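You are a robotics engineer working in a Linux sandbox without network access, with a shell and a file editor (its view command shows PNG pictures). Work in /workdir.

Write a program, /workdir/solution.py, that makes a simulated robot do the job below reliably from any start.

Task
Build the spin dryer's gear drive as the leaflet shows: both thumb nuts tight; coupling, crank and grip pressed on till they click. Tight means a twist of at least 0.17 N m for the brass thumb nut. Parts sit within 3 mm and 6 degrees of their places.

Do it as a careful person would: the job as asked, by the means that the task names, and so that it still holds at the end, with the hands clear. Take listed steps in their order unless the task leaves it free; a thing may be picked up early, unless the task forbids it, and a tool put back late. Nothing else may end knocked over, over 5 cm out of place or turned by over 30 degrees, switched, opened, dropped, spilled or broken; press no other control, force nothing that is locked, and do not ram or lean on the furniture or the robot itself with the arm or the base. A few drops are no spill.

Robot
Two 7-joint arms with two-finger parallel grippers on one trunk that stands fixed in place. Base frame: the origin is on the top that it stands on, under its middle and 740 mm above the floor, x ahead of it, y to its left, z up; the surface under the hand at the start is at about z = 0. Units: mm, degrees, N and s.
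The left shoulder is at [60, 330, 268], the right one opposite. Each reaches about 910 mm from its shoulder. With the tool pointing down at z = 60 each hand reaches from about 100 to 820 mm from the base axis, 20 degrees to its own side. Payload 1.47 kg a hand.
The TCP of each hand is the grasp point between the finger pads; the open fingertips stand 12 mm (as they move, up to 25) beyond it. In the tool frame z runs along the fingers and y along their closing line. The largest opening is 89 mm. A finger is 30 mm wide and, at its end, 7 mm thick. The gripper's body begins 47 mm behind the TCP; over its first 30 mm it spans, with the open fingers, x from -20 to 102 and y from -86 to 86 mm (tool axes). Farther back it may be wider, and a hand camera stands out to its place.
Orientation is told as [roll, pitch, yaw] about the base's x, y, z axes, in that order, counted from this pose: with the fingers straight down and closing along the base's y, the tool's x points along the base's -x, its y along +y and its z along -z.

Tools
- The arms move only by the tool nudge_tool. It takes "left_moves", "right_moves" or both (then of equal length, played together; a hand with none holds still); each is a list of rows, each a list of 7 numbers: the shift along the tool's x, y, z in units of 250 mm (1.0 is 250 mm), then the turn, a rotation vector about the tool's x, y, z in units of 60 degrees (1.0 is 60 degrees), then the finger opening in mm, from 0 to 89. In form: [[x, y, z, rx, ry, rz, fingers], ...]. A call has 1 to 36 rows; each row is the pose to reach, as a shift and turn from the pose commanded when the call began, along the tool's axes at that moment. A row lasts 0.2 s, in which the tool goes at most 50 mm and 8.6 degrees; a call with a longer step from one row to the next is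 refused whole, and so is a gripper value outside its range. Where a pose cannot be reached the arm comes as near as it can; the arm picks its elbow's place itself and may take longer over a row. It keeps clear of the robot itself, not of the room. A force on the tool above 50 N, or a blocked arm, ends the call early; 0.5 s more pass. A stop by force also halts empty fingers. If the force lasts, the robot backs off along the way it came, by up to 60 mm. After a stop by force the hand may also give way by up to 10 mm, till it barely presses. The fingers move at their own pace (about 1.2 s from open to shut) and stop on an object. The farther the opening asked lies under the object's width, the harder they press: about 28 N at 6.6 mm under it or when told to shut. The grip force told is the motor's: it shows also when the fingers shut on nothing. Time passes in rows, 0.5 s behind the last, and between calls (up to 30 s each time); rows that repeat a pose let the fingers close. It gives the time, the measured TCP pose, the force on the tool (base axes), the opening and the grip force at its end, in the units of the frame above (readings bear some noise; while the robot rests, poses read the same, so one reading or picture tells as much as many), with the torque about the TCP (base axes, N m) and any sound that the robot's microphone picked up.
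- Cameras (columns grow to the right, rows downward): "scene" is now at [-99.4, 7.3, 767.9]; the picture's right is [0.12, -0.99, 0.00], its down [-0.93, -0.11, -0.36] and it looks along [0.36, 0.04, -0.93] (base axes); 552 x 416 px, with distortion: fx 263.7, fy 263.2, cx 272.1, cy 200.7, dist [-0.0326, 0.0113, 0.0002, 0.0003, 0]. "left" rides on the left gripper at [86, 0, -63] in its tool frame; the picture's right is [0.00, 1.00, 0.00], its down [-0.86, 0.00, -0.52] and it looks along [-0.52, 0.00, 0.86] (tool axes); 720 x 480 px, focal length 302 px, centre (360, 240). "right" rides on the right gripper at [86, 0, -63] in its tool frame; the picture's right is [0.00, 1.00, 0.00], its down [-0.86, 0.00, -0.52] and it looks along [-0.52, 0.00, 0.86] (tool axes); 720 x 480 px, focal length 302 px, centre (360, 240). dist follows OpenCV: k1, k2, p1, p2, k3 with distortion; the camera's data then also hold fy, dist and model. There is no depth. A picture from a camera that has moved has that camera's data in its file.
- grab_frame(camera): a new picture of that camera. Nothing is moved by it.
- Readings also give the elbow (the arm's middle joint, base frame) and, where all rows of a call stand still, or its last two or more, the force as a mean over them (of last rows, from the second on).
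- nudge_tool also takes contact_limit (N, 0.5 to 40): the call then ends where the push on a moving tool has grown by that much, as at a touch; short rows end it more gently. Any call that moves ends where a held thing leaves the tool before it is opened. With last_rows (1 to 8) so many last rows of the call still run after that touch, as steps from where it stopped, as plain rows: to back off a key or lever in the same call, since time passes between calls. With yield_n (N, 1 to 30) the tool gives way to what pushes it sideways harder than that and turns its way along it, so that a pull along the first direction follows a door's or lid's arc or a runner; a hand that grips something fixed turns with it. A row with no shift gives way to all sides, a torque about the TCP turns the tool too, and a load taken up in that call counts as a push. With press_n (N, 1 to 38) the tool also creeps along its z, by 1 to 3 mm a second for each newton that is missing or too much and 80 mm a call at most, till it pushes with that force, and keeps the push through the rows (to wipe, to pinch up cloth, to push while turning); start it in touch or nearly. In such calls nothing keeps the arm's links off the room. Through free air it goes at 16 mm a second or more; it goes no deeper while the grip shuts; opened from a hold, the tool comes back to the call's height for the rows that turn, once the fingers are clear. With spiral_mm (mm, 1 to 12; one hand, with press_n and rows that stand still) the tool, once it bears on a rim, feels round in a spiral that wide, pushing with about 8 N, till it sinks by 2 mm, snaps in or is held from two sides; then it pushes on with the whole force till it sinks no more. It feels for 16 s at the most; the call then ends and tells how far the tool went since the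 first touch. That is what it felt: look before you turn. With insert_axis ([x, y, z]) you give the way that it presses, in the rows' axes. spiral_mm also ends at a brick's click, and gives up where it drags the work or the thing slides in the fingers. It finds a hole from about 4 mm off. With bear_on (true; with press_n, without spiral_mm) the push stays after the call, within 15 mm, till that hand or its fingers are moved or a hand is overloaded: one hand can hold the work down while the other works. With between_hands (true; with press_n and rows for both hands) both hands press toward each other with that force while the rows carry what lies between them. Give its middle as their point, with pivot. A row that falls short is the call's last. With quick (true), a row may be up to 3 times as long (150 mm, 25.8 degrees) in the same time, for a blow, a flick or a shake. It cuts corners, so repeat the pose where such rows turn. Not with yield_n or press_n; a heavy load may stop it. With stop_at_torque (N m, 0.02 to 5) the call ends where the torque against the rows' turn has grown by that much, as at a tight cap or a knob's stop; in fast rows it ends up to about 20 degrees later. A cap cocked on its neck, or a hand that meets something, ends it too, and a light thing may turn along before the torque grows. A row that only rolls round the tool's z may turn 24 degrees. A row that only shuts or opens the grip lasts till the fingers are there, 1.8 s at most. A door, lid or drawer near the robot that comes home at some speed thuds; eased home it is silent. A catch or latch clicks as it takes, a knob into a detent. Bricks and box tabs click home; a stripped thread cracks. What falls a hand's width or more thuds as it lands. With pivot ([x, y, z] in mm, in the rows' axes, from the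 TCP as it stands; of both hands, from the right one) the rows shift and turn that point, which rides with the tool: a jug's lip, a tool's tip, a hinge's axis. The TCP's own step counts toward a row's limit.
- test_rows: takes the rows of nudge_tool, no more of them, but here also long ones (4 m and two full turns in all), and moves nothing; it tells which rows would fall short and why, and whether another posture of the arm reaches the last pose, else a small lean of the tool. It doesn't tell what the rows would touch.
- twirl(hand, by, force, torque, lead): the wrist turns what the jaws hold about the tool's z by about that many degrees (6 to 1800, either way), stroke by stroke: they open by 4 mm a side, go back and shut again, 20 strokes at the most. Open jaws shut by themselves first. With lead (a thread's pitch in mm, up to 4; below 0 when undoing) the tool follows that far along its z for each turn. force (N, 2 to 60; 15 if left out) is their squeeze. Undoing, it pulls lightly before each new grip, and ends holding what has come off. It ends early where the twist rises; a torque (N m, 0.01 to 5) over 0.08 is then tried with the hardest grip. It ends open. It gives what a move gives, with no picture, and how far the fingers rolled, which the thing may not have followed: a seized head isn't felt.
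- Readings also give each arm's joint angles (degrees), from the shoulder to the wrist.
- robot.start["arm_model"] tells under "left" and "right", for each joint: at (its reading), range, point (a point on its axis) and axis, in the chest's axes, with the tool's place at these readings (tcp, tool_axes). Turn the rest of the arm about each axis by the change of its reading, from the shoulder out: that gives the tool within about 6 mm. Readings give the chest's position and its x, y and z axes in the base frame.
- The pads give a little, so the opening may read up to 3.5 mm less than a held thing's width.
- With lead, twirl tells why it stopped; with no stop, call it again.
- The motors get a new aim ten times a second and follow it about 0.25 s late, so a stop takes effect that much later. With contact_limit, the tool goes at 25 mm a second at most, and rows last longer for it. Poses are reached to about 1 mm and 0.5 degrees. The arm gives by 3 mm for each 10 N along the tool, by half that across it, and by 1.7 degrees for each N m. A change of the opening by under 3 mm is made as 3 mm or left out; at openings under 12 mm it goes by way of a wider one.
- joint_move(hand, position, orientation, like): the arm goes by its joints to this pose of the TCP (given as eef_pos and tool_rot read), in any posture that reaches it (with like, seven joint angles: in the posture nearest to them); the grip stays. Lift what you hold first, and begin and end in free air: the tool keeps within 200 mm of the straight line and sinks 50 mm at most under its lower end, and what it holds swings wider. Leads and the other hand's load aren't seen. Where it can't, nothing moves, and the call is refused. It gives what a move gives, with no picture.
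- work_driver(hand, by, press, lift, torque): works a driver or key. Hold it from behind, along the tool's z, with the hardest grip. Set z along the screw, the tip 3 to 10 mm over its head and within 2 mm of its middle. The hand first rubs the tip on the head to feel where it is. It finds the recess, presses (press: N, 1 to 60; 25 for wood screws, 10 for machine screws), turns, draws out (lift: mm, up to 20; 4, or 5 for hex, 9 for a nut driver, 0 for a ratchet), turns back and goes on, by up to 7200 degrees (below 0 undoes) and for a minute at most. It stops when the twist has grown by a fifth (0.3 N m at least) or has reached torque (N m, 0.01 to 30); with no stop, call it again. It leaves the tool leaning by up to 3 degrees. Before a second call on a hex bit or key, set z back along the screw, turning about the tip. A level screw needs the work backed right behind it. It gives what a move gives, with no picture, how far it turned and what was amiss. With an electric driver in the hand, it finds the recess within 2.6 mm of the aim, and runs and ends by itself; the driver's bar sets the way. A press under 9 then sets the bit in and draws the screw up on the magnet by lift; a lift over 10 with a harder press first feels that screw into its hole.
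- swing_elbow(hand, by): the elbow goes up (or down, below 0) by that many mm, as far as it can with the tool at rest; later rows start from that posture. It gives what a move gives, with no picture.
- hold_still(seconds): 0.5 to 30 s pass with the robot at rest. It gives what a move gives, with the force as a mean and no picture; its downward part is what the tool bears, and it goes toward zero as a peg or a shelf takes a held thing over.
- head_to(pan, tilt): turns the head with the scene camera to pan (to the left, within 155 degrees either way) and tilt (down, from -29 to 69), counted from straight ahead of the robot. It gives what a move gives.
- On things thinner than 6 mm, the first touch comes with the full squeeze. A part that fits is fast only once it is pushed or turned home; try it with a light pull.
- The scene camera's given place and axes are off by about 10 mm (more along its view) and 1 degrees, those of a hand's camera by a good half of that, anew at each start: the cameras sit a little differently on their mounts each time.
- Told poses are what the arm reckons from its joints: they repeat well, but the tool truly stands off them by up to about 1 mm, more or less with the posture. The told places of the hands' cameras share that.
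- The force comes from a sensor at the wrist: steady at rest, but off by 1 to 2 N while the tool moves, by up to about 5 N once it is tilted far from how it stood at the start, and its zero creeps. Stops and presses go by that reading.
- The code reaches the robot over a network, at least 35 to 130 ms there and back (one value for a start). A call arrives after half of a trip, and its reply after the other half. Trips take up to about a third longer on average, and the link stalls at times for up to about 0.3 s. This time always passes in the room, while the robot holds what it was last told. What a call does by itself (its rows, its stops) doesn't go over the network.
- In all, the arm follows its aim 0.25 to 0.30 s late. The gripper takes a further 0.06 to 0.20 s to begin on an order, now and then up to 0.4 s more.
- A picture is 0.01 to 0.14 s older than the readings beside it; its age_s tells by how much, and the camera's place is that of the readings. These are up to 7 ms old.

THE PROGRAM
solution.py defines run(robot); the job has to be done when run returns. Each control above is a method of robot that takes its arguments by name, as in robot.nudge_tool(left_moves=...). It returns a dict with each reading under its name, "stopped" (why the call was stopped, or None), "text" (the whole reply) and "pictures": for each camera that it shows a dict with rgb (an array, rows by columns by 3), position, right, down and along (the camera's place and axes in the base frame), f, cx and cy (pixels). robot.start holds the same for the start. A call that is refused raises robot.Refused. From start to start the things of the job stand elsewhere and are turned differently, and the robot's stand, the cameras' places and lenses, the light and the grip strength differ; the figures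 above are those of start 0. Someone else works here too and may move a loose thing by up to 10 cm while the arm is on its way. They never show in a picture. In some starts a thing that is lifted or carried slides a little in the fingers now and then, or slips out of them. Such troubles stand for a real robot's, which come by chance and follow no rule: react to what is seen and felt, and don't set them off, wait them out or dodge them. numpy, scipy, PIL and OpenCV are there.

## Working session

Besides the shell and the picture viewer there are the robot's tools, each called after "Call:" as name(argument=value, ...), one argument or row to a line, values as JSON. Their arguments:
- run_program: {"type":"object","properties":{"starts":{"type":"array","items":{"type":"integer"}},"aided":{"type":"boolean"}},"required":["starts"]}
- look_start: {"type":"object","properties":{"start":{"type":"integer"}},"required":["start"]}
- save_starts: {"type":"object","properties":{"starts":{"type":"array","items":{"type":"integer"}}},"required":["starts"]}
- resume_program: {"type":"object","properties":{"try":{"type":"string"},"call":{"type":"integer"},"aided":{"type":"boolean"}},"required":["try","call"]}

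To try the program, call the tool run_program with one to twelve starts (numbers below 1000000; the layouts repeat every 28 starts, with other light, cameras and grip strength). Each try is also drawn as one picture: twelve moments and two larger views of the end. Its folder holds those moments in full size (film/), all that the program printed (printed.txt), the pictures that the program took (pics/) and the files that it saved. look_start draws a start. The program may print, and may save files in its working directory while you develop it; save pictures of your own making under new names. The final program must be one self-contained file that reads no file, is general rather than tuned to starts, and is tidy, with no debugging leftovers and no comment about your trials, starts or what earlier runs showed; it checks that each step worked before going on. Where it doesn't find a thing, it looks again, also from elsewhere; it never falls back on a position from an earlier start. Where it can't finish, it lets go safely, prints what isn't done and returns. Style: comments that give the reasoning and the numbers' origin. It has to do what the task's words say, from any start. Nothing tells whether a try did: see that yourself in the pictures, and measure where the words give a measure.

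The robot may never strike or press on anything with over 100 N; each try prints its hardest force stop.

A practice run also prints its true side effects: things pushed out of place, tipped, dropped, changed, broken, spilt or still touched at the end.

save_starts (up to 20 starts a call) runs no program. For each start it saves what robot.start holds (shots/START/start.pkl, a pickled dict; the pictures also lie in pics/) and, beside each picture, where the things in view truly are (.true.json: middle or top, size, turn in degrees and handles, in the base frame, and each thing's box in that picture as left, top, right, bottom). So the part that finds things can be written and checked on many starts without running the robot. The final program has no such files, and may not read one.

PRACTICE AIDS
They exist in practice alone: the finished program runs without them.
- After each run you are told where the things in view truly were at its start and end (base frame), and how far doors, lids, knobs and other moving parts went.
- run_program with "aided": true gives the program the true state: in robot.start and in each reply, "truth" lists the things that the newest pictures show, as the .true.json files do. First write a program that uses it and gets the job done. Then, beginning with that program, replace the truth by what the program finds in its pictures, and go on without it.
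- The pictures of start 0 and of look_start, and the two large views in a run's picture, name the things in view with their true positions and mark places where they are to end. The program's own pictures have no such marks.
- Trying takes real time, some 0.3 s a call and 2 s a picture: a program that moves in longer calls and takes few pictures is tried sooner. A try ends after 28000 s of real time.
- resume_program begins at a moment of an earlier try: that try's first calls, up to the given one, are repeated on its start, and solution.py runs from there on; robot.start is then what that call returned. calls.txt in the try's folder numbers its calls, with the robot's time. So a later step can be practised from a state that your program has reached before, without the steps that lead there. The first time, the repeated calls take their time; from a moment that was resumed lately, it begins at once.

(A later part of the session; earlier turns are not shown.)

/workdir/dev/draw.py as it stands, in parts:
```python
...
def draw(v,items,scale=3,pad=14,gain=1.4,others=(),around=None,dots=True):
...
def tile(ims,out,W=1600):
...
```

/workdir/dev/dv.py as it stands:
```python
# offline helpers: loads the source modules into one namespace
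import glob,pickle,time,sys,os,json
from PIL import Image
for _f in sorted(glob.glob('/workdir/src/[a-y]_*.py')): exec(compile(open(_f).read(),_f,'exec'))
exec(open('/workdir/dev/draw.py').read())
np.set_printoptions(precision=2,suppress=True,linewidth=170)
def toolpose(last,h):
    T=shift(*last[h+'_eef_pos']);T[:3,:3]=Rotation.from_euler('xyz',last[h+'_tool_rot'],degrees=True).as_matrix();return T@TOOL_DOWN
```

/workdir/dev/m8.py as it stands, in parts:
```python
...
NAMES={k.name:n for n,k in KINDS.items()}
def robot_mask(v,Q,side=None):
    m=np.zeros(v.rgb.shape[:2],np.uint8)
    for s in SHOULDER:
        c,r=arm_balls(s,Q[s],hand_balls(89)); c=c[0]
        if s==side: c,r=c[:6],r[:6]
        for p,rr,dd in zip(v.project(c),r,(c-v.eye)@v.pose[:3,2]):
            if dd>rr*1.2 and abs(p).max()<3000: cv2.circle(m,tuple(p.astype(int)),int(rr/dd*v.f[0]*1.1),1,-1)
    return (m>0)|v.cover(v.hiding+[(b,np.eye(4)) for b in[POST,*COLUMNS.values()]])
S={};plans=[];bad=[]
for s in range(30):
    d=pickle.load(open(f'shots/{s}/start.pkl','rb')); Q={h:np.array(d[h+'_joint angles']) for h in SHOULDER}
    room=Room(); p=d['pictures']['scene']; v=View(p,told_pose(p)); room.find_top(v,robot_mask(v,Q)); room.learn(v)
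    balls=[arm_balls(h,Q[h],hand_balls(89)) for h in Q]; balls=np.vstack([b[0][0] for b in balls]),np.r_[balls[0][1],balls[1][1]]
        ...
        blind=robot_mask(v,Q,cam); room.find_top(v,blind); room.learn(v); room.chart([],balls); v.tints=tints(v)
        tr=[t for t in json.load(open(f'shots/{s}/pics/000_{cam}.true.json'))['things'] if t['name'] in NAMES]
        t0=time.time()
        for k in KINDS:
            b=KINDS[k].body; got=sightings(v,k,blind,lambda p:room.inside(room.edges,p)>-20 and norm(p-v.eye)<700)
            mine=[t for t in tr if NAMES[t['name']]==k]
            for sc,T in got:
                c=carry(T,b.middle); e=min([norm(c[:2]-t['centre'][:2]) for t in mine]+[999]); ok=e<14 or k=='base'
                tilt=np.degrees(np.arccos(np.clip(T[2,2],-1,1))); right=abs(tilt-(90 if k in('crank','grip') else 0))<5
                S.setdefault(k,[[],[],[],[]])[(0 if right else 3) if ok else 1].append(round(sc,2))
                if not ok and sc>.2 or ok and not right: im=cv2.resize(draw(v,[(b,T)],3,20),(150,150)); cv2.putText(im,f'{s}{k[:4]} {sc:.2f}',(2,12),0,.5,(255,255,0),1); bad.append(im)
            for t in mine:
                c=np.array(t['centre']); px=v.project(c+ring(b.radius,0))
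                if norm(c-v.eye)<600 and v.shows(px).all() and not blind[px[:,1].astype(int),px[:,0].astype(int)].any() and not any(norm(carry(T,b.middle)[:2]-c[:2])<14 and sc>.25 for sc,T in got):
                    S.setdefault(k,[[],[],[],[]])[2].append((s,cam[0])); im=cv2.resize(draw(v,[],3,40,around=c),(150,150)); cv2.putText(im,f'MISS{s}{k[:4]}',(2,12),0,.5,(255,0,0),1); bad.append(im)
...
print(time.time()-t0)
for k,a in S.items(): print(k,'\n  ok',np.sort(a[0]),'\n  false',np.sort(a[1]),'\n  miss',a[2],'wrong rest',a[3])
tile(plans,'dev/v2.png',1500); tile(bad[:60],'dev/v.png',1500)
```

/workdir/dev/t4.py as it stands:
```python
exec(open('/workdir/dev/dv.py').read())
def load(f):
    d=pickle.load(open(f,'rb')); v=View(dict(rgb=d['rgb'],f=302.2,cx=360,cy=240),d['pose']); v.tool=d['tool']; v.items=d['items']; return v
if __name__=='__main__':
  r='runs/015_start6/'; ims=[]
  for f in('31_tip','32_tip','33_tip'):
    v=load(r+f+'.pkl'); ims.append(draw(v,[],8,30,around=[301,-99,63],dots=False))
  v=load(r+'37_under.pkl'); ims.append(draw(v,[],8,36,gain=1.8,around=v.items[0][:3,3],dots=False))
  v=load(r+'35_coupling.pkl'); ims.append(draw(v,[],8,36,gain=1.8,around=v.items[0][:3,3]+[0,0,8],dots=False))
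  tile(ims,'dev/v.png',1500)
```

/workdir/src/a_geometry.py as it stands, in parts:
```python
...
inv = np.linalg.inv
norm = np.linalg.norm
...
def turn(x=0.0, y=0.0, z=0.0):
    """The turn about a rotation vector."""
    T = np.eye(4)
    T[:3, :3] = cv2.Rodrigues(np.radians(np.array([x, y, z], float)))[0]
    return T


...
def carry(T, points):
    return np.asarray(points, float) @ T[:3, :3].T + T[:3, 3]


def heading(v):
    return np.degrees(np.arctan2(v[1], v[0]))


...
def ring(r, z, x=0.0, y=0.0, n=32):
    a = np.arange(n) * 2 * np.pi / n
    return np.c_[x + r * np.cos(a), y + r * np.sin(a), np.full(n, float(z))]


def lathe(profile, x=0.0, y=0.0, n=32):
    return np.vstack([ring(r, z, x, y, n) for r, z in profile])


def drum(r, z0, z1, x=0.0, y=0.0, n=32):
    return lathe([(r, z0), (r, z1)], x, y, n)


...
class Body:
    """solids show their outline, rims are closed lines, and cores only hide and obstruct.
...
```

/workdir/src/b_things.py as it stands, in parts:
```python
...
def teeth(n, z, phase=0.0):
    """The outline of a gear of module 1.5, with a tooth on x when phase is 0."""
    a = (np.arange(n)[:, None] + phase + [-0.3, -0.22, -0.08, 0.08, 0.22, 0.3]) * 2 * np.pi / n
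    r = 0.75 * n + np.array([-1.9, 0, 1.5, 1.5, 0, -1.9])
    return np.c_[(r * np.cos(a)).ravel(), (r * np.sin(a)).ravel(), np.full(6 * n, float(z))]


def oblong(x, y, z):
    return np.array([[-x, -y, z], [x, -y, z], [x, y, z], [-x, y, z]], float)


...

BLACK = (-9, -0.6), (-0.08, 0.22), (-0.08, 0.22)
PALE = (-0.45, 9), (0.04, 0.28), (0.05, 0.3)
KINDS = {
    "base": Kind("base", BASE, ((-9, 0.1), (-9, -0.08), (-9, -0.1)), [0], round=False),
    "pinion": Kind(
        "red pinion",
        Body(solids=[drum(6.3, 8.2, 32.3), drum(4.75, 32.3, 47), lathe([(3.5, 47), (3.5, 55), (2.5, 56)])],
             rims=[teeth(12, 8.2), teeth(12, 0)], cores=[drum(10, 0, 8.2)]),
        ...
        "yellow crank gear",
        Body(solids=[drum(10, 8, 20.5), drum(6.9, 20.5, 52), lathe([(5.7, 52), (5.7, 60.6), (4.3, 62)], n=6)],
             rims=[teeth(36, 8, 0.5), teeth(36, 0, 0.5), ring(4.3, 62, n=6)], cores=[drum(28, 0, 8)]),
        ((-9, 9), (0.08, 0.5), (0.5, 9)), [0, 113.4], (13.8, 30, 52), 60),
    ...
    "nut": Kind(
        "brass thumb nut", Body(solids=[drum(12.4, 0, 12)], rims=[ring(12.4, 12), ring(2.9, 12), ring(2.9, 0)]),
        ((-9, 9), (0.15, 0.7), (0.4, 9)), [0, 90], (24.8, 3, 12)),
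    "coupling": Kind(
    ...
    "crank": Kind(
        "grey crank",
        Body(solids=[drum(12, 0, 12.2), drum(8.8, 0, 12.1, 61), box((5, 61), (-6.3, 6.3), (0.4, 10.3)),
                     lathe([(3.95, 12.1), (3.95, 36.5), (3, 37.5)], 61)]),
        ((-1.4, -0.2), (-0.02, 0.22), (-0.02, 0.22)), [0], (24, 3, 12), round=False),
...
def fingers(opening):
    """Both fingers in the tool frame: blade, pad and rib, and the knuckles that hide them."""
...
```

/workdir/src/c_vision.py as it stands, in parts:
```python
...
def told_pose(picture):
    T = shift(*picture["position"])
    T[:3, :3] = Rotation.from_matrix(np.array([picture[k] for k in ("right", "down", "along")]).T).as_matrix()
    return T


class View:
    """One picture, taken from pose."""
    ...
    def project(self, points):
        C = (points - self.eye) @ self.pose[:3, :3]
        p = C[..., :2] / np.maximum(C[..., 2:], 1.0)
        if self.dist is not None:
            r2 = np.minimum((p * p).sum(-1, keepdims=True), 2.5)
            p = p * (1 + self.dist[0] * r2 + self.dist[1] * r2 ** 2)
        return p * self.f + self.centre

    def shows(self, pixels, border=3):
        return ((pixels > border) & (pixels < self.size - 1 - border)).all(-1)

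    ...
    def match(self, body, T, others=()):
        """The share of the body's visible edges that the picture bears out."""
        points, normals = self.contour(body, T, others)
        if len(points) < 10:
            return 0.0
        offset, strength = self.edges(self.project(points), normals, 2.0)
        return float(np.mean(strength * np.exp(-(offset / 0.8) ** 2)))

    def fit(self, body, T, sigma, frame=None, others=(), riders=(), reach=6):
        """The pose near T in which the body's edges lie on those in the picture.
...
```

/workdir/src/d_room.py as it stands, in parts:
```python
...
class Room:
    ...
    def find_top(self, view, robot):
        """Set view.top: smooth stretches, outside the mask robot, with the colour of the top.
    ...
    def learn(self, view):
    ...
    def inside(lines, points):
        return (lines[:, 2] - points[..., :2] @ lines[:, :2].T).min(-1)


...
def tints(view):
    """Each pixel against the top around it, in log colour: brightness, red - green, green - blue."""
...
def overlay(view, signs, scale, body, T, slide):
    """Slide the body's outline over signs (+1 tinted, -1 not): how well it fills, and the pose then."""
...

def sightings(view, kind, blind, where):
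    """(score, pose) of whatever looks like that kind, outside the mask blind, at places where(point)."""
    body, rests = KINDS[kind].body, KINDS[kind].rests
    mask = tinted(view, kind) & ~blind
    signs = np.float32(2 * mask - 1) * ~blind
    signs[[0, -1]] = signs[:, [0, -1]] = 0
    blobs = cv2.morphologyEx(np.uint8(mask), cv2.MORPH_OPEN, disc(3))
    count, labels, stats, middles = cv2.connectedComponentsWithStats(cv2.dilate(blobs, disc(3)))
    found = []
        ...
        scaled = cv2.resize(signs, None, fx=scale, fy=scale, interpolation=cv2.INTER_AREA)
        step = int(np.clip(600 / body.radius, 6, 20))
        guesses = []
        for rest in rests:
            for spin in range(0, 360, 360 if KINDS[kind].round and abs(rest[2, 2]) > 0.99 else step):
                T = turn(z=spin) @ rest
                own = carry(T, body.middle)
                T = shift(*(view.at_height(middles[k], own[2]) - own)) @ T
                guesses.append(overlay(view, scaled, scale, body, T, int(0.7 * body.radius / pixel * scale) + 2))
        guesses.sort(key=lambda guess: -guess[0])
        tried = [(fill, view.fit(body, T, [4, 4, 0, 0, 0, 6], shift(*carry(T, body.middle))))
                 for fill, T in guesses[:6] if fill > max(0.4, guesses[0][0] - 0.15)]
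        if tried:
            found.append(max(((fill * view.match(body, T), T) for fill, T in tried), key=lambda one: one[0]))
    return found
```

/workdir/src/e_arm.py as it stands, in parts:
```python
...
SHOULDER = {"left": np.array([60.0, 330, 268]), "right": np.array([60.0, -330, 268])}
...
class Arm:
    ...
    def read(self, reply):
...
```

View /workdir/dev/v.png

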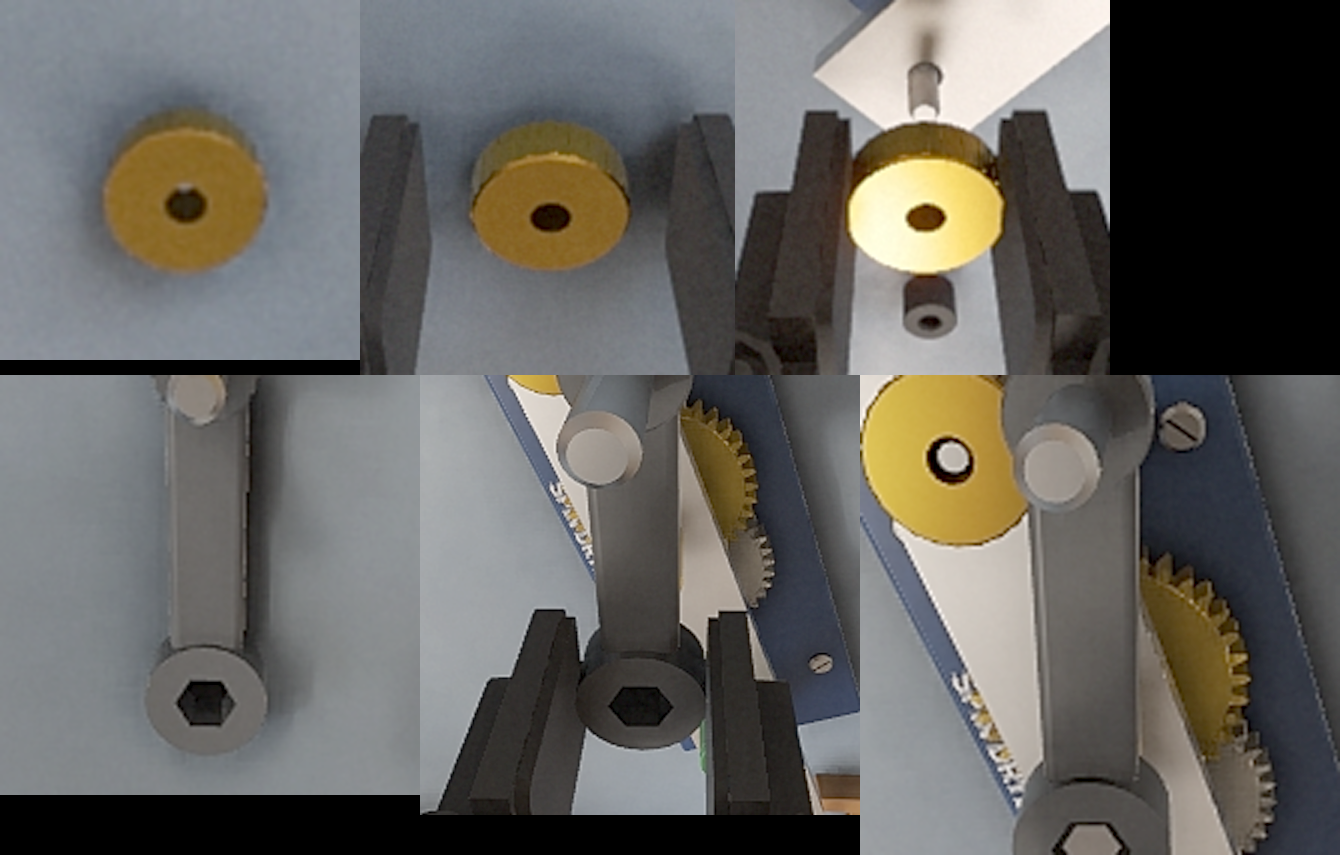

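```bash
cd /workdir && cat > dev/t6.py <<'E'
exec(open('/workdir/dev/t4.py').read().split("if __name__")[0])
r='runs/016_start6/'; ims=[]
vs=[load(r+f+'.pkl') for f in('26_nut','27_nut')]
for top in(12,13):
  for R in(12,12.4):
    o=[]
    for lo in(3,4,5,6,7):
        b=Body(solids=[drum(R,lo,top)],rims=[ring(R,top),ring(2.9,top)]); o.append(np.mean([v.match(b,v.fit(b,v.items[0],[2,2,0,0,0,0])) for v in vs]))
    print(top,R,np.array(o))
Y=KINDS['yellow'].body
for f in('16_yellow','17_yellow','20_yellow_after'):
    v=load(r+f+'.pkl'); T=v.items[0]; H=Body(solids=[lathe([(5.7,52),(5.7,60.6),(4.3,62)],n=6)],rims=[ring(4.3,62,n=6)])
    print(f,heading(T[:,0]),np.array([v.match(H,v.fit(H,T@turn(z=a),[1,1,0,0,0,0],reach=4)) for a in range(0,60,10)]),np.array([v.match(Y,T@turn(z=a)) for a in range(0,60,10)]))
    ims.append(draw(v,[(Y,T)],5,45,gain=1.3,around=carry(T,[0,0,57])))
v=load(r+'41_crank.pkl'); T=v.items[0]
for R in(5.4,5.8,6.2):
  C=Body(solids=[drum(12,0,12.2)],rims=[ring(12,12.2),carry(turn(z=30),ring(R,12.2,n=6))]); U=v.fit(C,T,[1,1,0,0,0,0]); print(R,v.match(C,U))
ims.append(draw(v,[(C,U)],5,35,gain=1.3,around=carry(T,[0,0,12])))
tile(ims,'dev/v.png',1800)
E
python dev/t6.py; grep -h "TRUTH yellow\|TRUTH crank" runs/016_start6/log.txt | uniq | cut -c1-100
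```

```text
12 12 [0.64 0.59 0.59 0.59 0.62]
12 12.4 [0.69 0.74 0.64 0.63 0.61]
13 12 [0.67 0.69 0.6  0.59 0.59]
13 12.4 [0.67 0.69 0.77 0.73 0.67]
16_yellow 157.42719608389143 [0.43 0.46 0.55 0.6  0.51 0.48] [0.75 0.77 0.79 0.77 0.78 0.76]
17_yellow 157.30101877094336 [0.44 0.38 0.49 0.57 0.55 0.5 ] [0.57 0.57 0.56 0.57 0.58 0.57]
20_yellow_after 24.730954404680006 [0.47 0.51 0.63 0.63 0.6  0.56] [0.74 0.75 0.72 0.74 0.74 0.75]
5.4 0.6872346493273906
5.8 0.7724647480664207
6.2 0.7580630721817958
   TRUTH yellow [274.0, 232.0, 31.0] 157.0 0 [0.0, 62.0]
   TRUTH yellow [285.0, -31.0, 84.0] 25.0 0 [53.0, 115.0]
   TRUTH yellow [285.0, -32.0, 52.0] 25.0 0 [21.0, 83.0]
   TRUTH crank [386.0, -3.0, 11.0] -166.0 90 [-4.0, 26.0]
   TRUTH crank [315.0, 246.0, 28.0] -59.0 1 [8.0, 47.0]
   TRUTH crank [316.0, 246.0, 19.0] -60.0 0 [0.0, 38.0]
   TRUTH crank [287.0, -3.0, 115.0] -96.0 0 [95.0, 134.0]
   TRUTH crank [289.0, 1.0, 90.0] -96.0 2 [69.0, 110.0]
   TRUTH crank [289.0, 1.0, 89.0] -96.0 3 [69.0, 110.0]
   TRUTH crank [289.0, 1.0, 90.0] -96.0 2 [69.0, 110.0]
   TRUTH crank [288.0, 1.0, 90.0] -96.0 2 [70.0, 111.0]
```

View /workdir/dev/v.png

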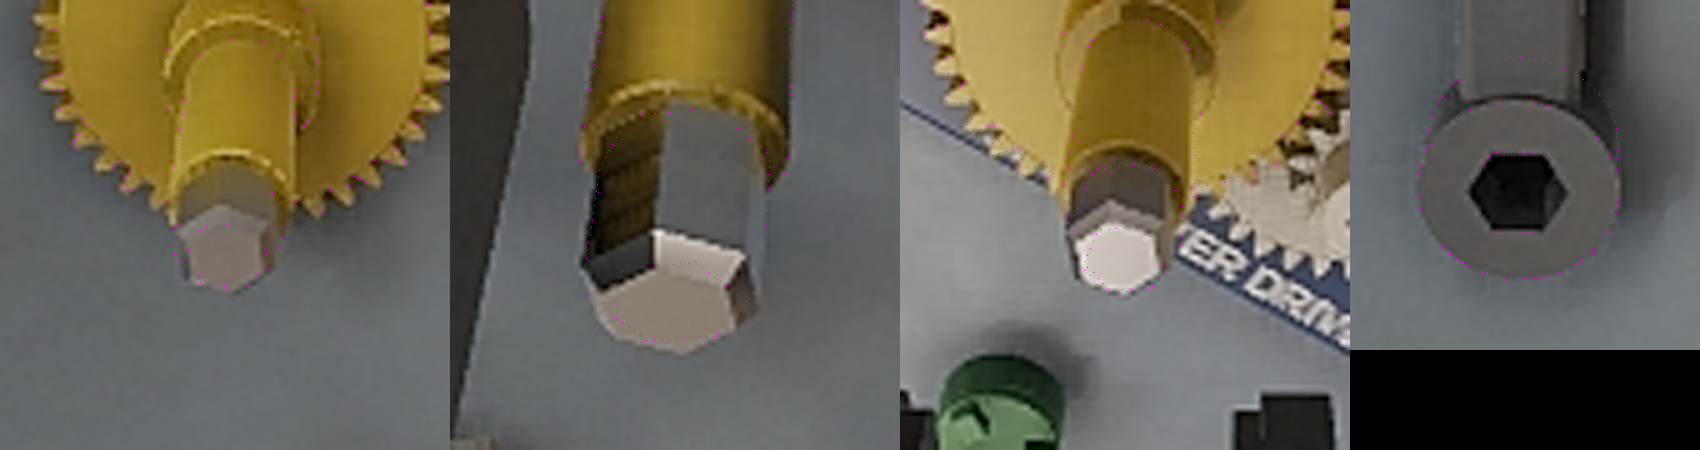

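```bash
cd /workdir && cat > dev/t7.py <<'E'
exec(open('/workdir/dev/t4.py').read().split("if __name__")[0])
r='runs/016_start6/'
vs=[load(r+f+'.pkl') for f in('16_yellow','17_yellow','18_yellow_shut','20_yellow_after')]
def hexb(R,r,z,zt): return Body(solids=[carry(turn(z=30),lathe([(R,52),(R,z),(r,zt)],n=6))],rims=[carry(turn(z=30),ring(r,zt,n=6)),carry(turn(z=30),ring(R,z,n=6))])
def sc(H,a=0): return np.mean([v.match(H,v.fit(H,v.items[0]@turn(z=a),[1,1,0,0,0,0],reach=6)) for v in vs])
best=max((sc(hexb(*p)),p) for p in itertools.product((5.5,5.75,6),(4.3,4.6,4.9),(60.4,61),(62,)))
print(best); H=hexb(*best[1])
for v in vs: print(np.array([v.match(H,v.fit(H,v.items[0]@turn(z=a),[1,1,0,0,0,0],reach=6)) for a in range(-30,30,10)]))
E
python dev/t7.py
```

```text
(np.float64(0.65638743207693), (5.75, 4.3, 60.4, 62))
[0.43 0.5  0.58 0.65 0.54 0.49]
[0.46 0.41 0.49 0.65 0.53 0.46]
[0.48 0.41 0.46 0.64 0.56 0.45]
[0.48 0.54 0.66 0.69 0.61 0.55]
```

```bash
cd /workdir && python - <<'E'
s=open('src/b_things.py').read()
s=s.replace('''        Body(solids=[drum(10, 8, 20.5), drum(6.9, 20.5, 52), lathe([(5.7, 52), (5.7, 60.6), (4.3, 62)], n=6)],
             rims=[teeth(36, 8, 0.5), teeth(36, 0, 0.5), ring(4.3, 62, n=6)], cores=[drum(28, 0, 8)]),''','''        Body(solids=[drum(10, 8, 20.5), drum(6.9, 20.5, 52), *HEX.solids],
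             rims=[teeth(36, 8, 0.5), teeth(36, 0, 0.5), *HEX.rims], cores=[drum(28, 0, 8)]),''')
s=s.replace('''BLACK = (''','''# The yellow gear's tip. Like the crank's hole, it has a flat towards x.
HEX = Body(solids=[np.vstack([hexagon(5.75, 52), hexagon(5.75, 60.4), hexagon(4.3, 62)])],
           rims=[hexagon(5.75, 60.4), hexagon(4.3, 62)])
BLACK = (''')
s=s.replace('''def oblong(''','''def hexagon(r, z):
    return carry(turn(z=30), ring(r, z, n=6))


def oblong(''')
s=s.replace('''"brass thumb nut", Body(solids=[drum(12.4, 0, 12)], rims=[ring(12.4, 12), ring(2.9, 12), ring(2.9, 0)]),
        ((-9, 9), (0.15, 0.7), (0.4, 9)), [0, 90], (24.8, 3, 12)),''','''"brass thumb nut", Body(solids=[drum(12.4, 5, 13), drum(6, 0, 5)], rims=[ring(12.4, 13), ring(2.9, 13), ring(2.9, 0)]),
        ((-9, 9), (0.15, 0.7), (0.4, 9)), [0, 90, 180], (24.8, 3, 13)),''')
s=s.replace('''lathe([(3.95, 12.1), (3.95, 36.5), (3, 37.5)], 61)]),''','''lathe([(3.95, 12.1), (3.95, 36.5), (3, 37.5)], 61)], rims=[hexagon(5.9, 12.2), hexagon(5.9, 0)]),''')
open('src/b_things.py','w').write(s)
s=open('src/d_room.py').read()
s=s.replace('''                guesses.append(overlay(view, scaled, scale, body, T, int(0.7 * body.radius / pixel * scale) + 2))''','''                fill, T = overlay(view, scaled, scale, body, T, int(0.7 * body.radius / pixel * scale) + 2)
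                guesses.append((fill * (1 if np.isclose(rest[2, 2], rests[0][2, 2], atol=0.1) else odds), T))''')
s=s.replace('def sightings(view, kind, blind, where):','def sightings(view, kind, blind, where, odds=0.75):')
s=s.replace('''found.append(max(((fill * view.match(body, T), T) for fill, T in tried), key=lambda one: one[0]))''','''found.append(max(((fill * view.match(body, T), T, fill) for fill, T in tried), key=lambda one: one[0]))''')
open('src/d_room.py','w').write(s)
s=open('dev/m8.py').read()
s=s.replace("for sc,T in got:\n","for sc,T,fill in got:\n").replace("for sc,T in got)","for sc,T,_ in got)").replace("room.inside(room.edges,p)>-20","room.inside(room.edges,p)>30")
s=s.replace("                if not ok and sc>.2 or","                other=min([norm(c[:2]-t['centre'][:2])-KINDS[NAMES[t['name']]].body.radius for t in tr if t not in mine]+[999])<5\n                if k=='crank' and (ok or sc>.15 and not other): CR.append((ok,round(fill,2),round(sc/fill,2)))\n                if other and not ok: S[k][1].pop(); continue\n                if not ok and sc>.2 or").replace("S={};","S={};CR=[];")
s=s.replace("print(k,'\\n  ok',np.sort(a[0]),'\\n  false',np.sort(a[1]),","print(k,len(a[0]),'ok',np.sort(a[0])[:8],'false',np.sort(a[1])[-8:],")+"print([c[1:] for c in sorted(CR) if c[0]]);print([c[1:] for c in sorted(CR) if not c[0]])\n"
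open('dev/m8.py','w').write(s)
E
python dev/m8.py | sed 's/np.float64//g'
```

```text
1.5735878944396973
pinion 21 ok [0.32 0.32 0.33 0.34 0.34 0.36 0.39 0.4 ] false [] 
  miss [] wrong rest []
white 22 ok [0.3  0.31 0.31 0.37 0.38 0.42 0.5  0.51] false [0.05 0.19] 
  miss [] wrong rest []
crank 14 ok [0.18 0.23 0.23 0.29 0.31 0.31 0.32 0.38] false [0.22 0.22 0.22 0.24 0.24 0.26 0.26 0.27] 
  miss [(5, 'l'), (9, 'r'), (29, 'r')] wrong rest []
coupling 27 ok [0.26 0.41 0.44 0.47 0.48 0.49 0.49 0.49] false [0.38 0.48] 
  miss [(24, 'r'), (29, 'r')] wrong rest []
spacer 25 ok [0.4  0.5  0.58 0.6  0.63 0.66 0.67 0.68] false [0.3  0.51] 
  miss [(24, 'r')] wrong rest []
bridge 28 ok [0.35 0.35 0.37 0.41 0.49 0.5  0.54 0.54] false [0.18 0.19 0.19 0.28 0.3  0.31 0.4  0.44] 
  miss [] wrong rest []
base 31 ok [0.17 0.18 0.22 0.23 0.23 0.28 0.28 0.3 ] false [] 
  miss [] wrong rest []
yellow 20 ok [0.16 0.18 0.28 0.3  0.35 0.38 0.43 0.44] false [0.08] 
  miss [] wrong rest []
nut 57 ok [0.49 0.62 0.66 0.68 0.7  0.7  0.71 0.72] false [0.54 0.6 ] 
  miss [(29, 'r')] wrong rest []
grip 25 ok [0.21 0.45 0.51 0.56 0.56 0.58 0.61 0.63] false [0.11 0.11 0.15] 
  miss [(3, 'r')] wrong rest []
[(0.4, 0.44), (0.5, 0.63), (0.53, 0.72), (0.54, 0.42), (0.54, 0.43), (0.55, 0.71), (0.57, 0.52), (0.57, 0.54), (0.58, 0.77), (0.6, 0.72), (0.61, 0.53), (0.61, 0.73), (0.62, 0.75), (0.63, 0.79)]
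[(0.4, 0.38), (0.41, 0.41), (0.41, 0.43), (0.42, 0.38), (0.42, 0.4), (0.43, 0.36), (0.43, 0.37), (0.43, 0.37), (0.43, 0.39), (0.43, 0.39), (0.43, 0.43), (0.44, 0.46), (0.45, 0.38), (0.45, 0.48), (0.45, 0.5), (0.45, 0.54), (0.46, 0.35), (0.46, 0.35), (0.47, 0.34), (0.47, 0.35), (0.47, 0.36), (0.47, 0.4), (0.47, 0.4), (0.48, 0.32), (0.48, 0.32), (0.48, 0.37), (0.48, 0.37), (0.48, 0.4), (0.48, 0.41), (0.48, 0.43), (0.49, 0.32), (0.49, 0.36), (0.5, 0.35), (0.5, 0.52), (0.51, 0.35), (0.51, 0.37), (0.51, 0.38), (0.51, 0.42), (0.52, 0.3), (0.52, 0.32), (0.52, 0.37), (0.52, 0.41), (0.53, 0.38), (0.54, 0.31), (0.54, 0.33), (0.54, 0.34), (0.54, 0.36), (0.54, 0.38), (0.54, 0.5), (0.55, 0.28), (0.55, 0.38), (0.55, 0.4), (0.56, 0.3), (0.56, 0.33), (0.57, 0.34), (0.58, 0.41), (0.59, 0.3), (0.59, 0.3), (0.59, 0.35), (0.6, 0.27), (0.6, 0.3), (0.6, 0.3), (0.6, 0.37), (0.61, 0.27), (0.61, 0.43), (0.63, 0.28), (0.64, 0.27)]
```

View /workdir/dev/v.png

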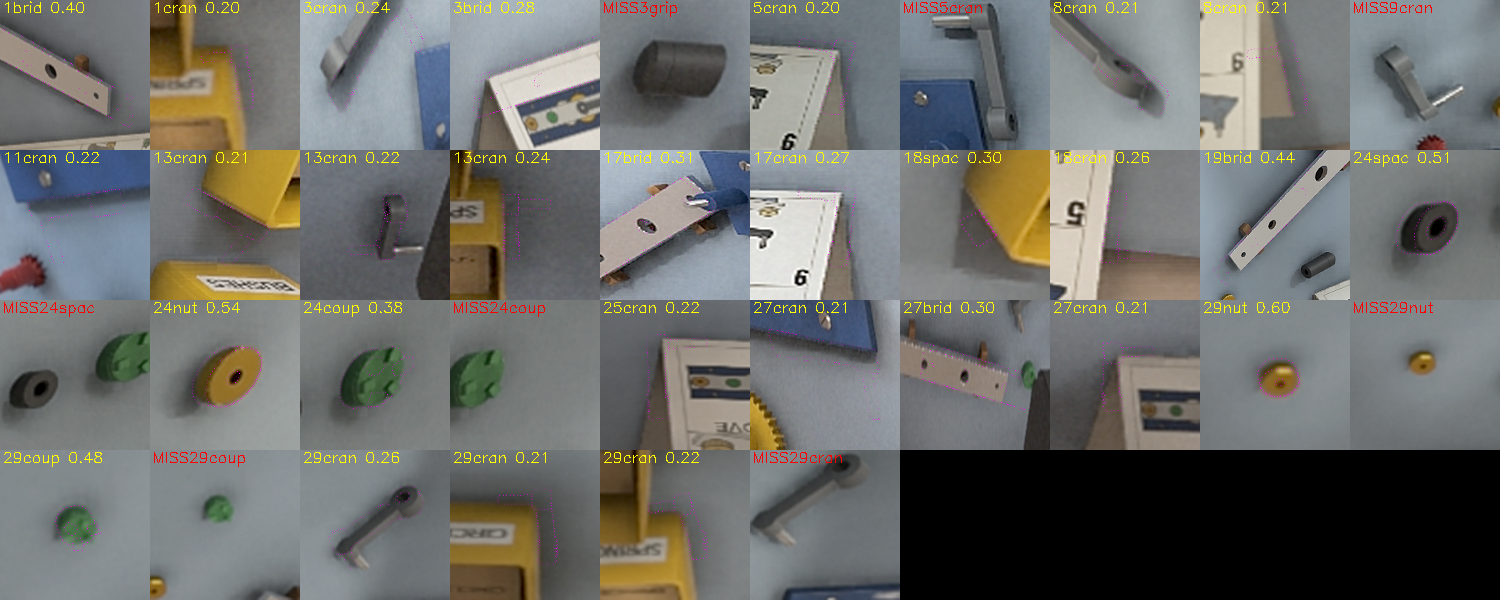

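```bash
cd /workdir && cat > dev/m9.py <<'E'
exec(open('/workdir/dev/m8.py').read().split('S={};')[0])
ims=[];cal=[]
for s in range(30):
    d=pickle.load(open(f'shots/{s}/start.pkl','rb')); Q={h:np.array(d[h+'_joint angles']) for h in SHOULDER}
    room=Room(); p=d['pictures']['scene']; v=View(p,told_pose(p)); room.find_top(v,robot_mask(v,Q)); room.learn(v)
    for cam in('left','right'):
        p=d['pictures'][cam]; tool=toolpose(d,cam); v=View(p,told_pose(p)); tc=inv(tool)@v.pose
        w=View(p,tc); F=w.fit(fingers(88.7),np.eye(4),[5,5,5,.5,.5,.5],frame=tc,reach=30); m=w.match(fingers(88.7),F); v=View(p,tool@inv(F)@tc,[(fingers(88.7),tool)])
        if m<.86: cal.append(f'{s}{cam[0]} {m:.2f} {((inv(F)@tc)[:3,3]-tc[:3,3]).round(1)}')
        for t in json.load(open(f'shots/{s}/pics/000_{cam}.true.json'))['things']:
            c=np.array(t['centre']); px=v.project(c)
            if t['name']!='grey crank' or not v.shows(px,35) or norm(c-v.eye)>650: continue
            room.find_top(v,robot_mask(v,Q,cam)); X=tints(v); ch=cv2.GaussianBlur(X[...,1]+X[...,2],(0,0),.8)
            cut=lambda a:cv2.resize(cv2.getRectSubPix(a,(100,100),tuple(px)),(125,125))
            col=lambda a:cv2.applyColorMap(np.uint8(np.clip(a,0,1)*255),cv2.COLORMAP_TURBO)[...,::-1]
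            ims.append(np.vstack([cut(v.rgb),cut(col(X[...,0]/2+.6).copy()),cut(col(ch/.4+.25).copy())]))
print(cal); tile(ims,'dev/v.png',1500)
E
python dev/m9.py
```

```text
['3l 0.81 [-7.2 -3.5  8.7]', '5l 0.85 [-7.4  4.3  6.4]', '7l 0.84 [ 1.4 -2.5 -8.3]', '10l 0.83 [-0.7 -2.8 -0.9]', '19l 0.84 [  2.5  -0.4 -11.6]', '24r 0.37 [-7.3  3.3  6.7]', '29r 0.43 [-5.8 -5.6 11.4]']
```

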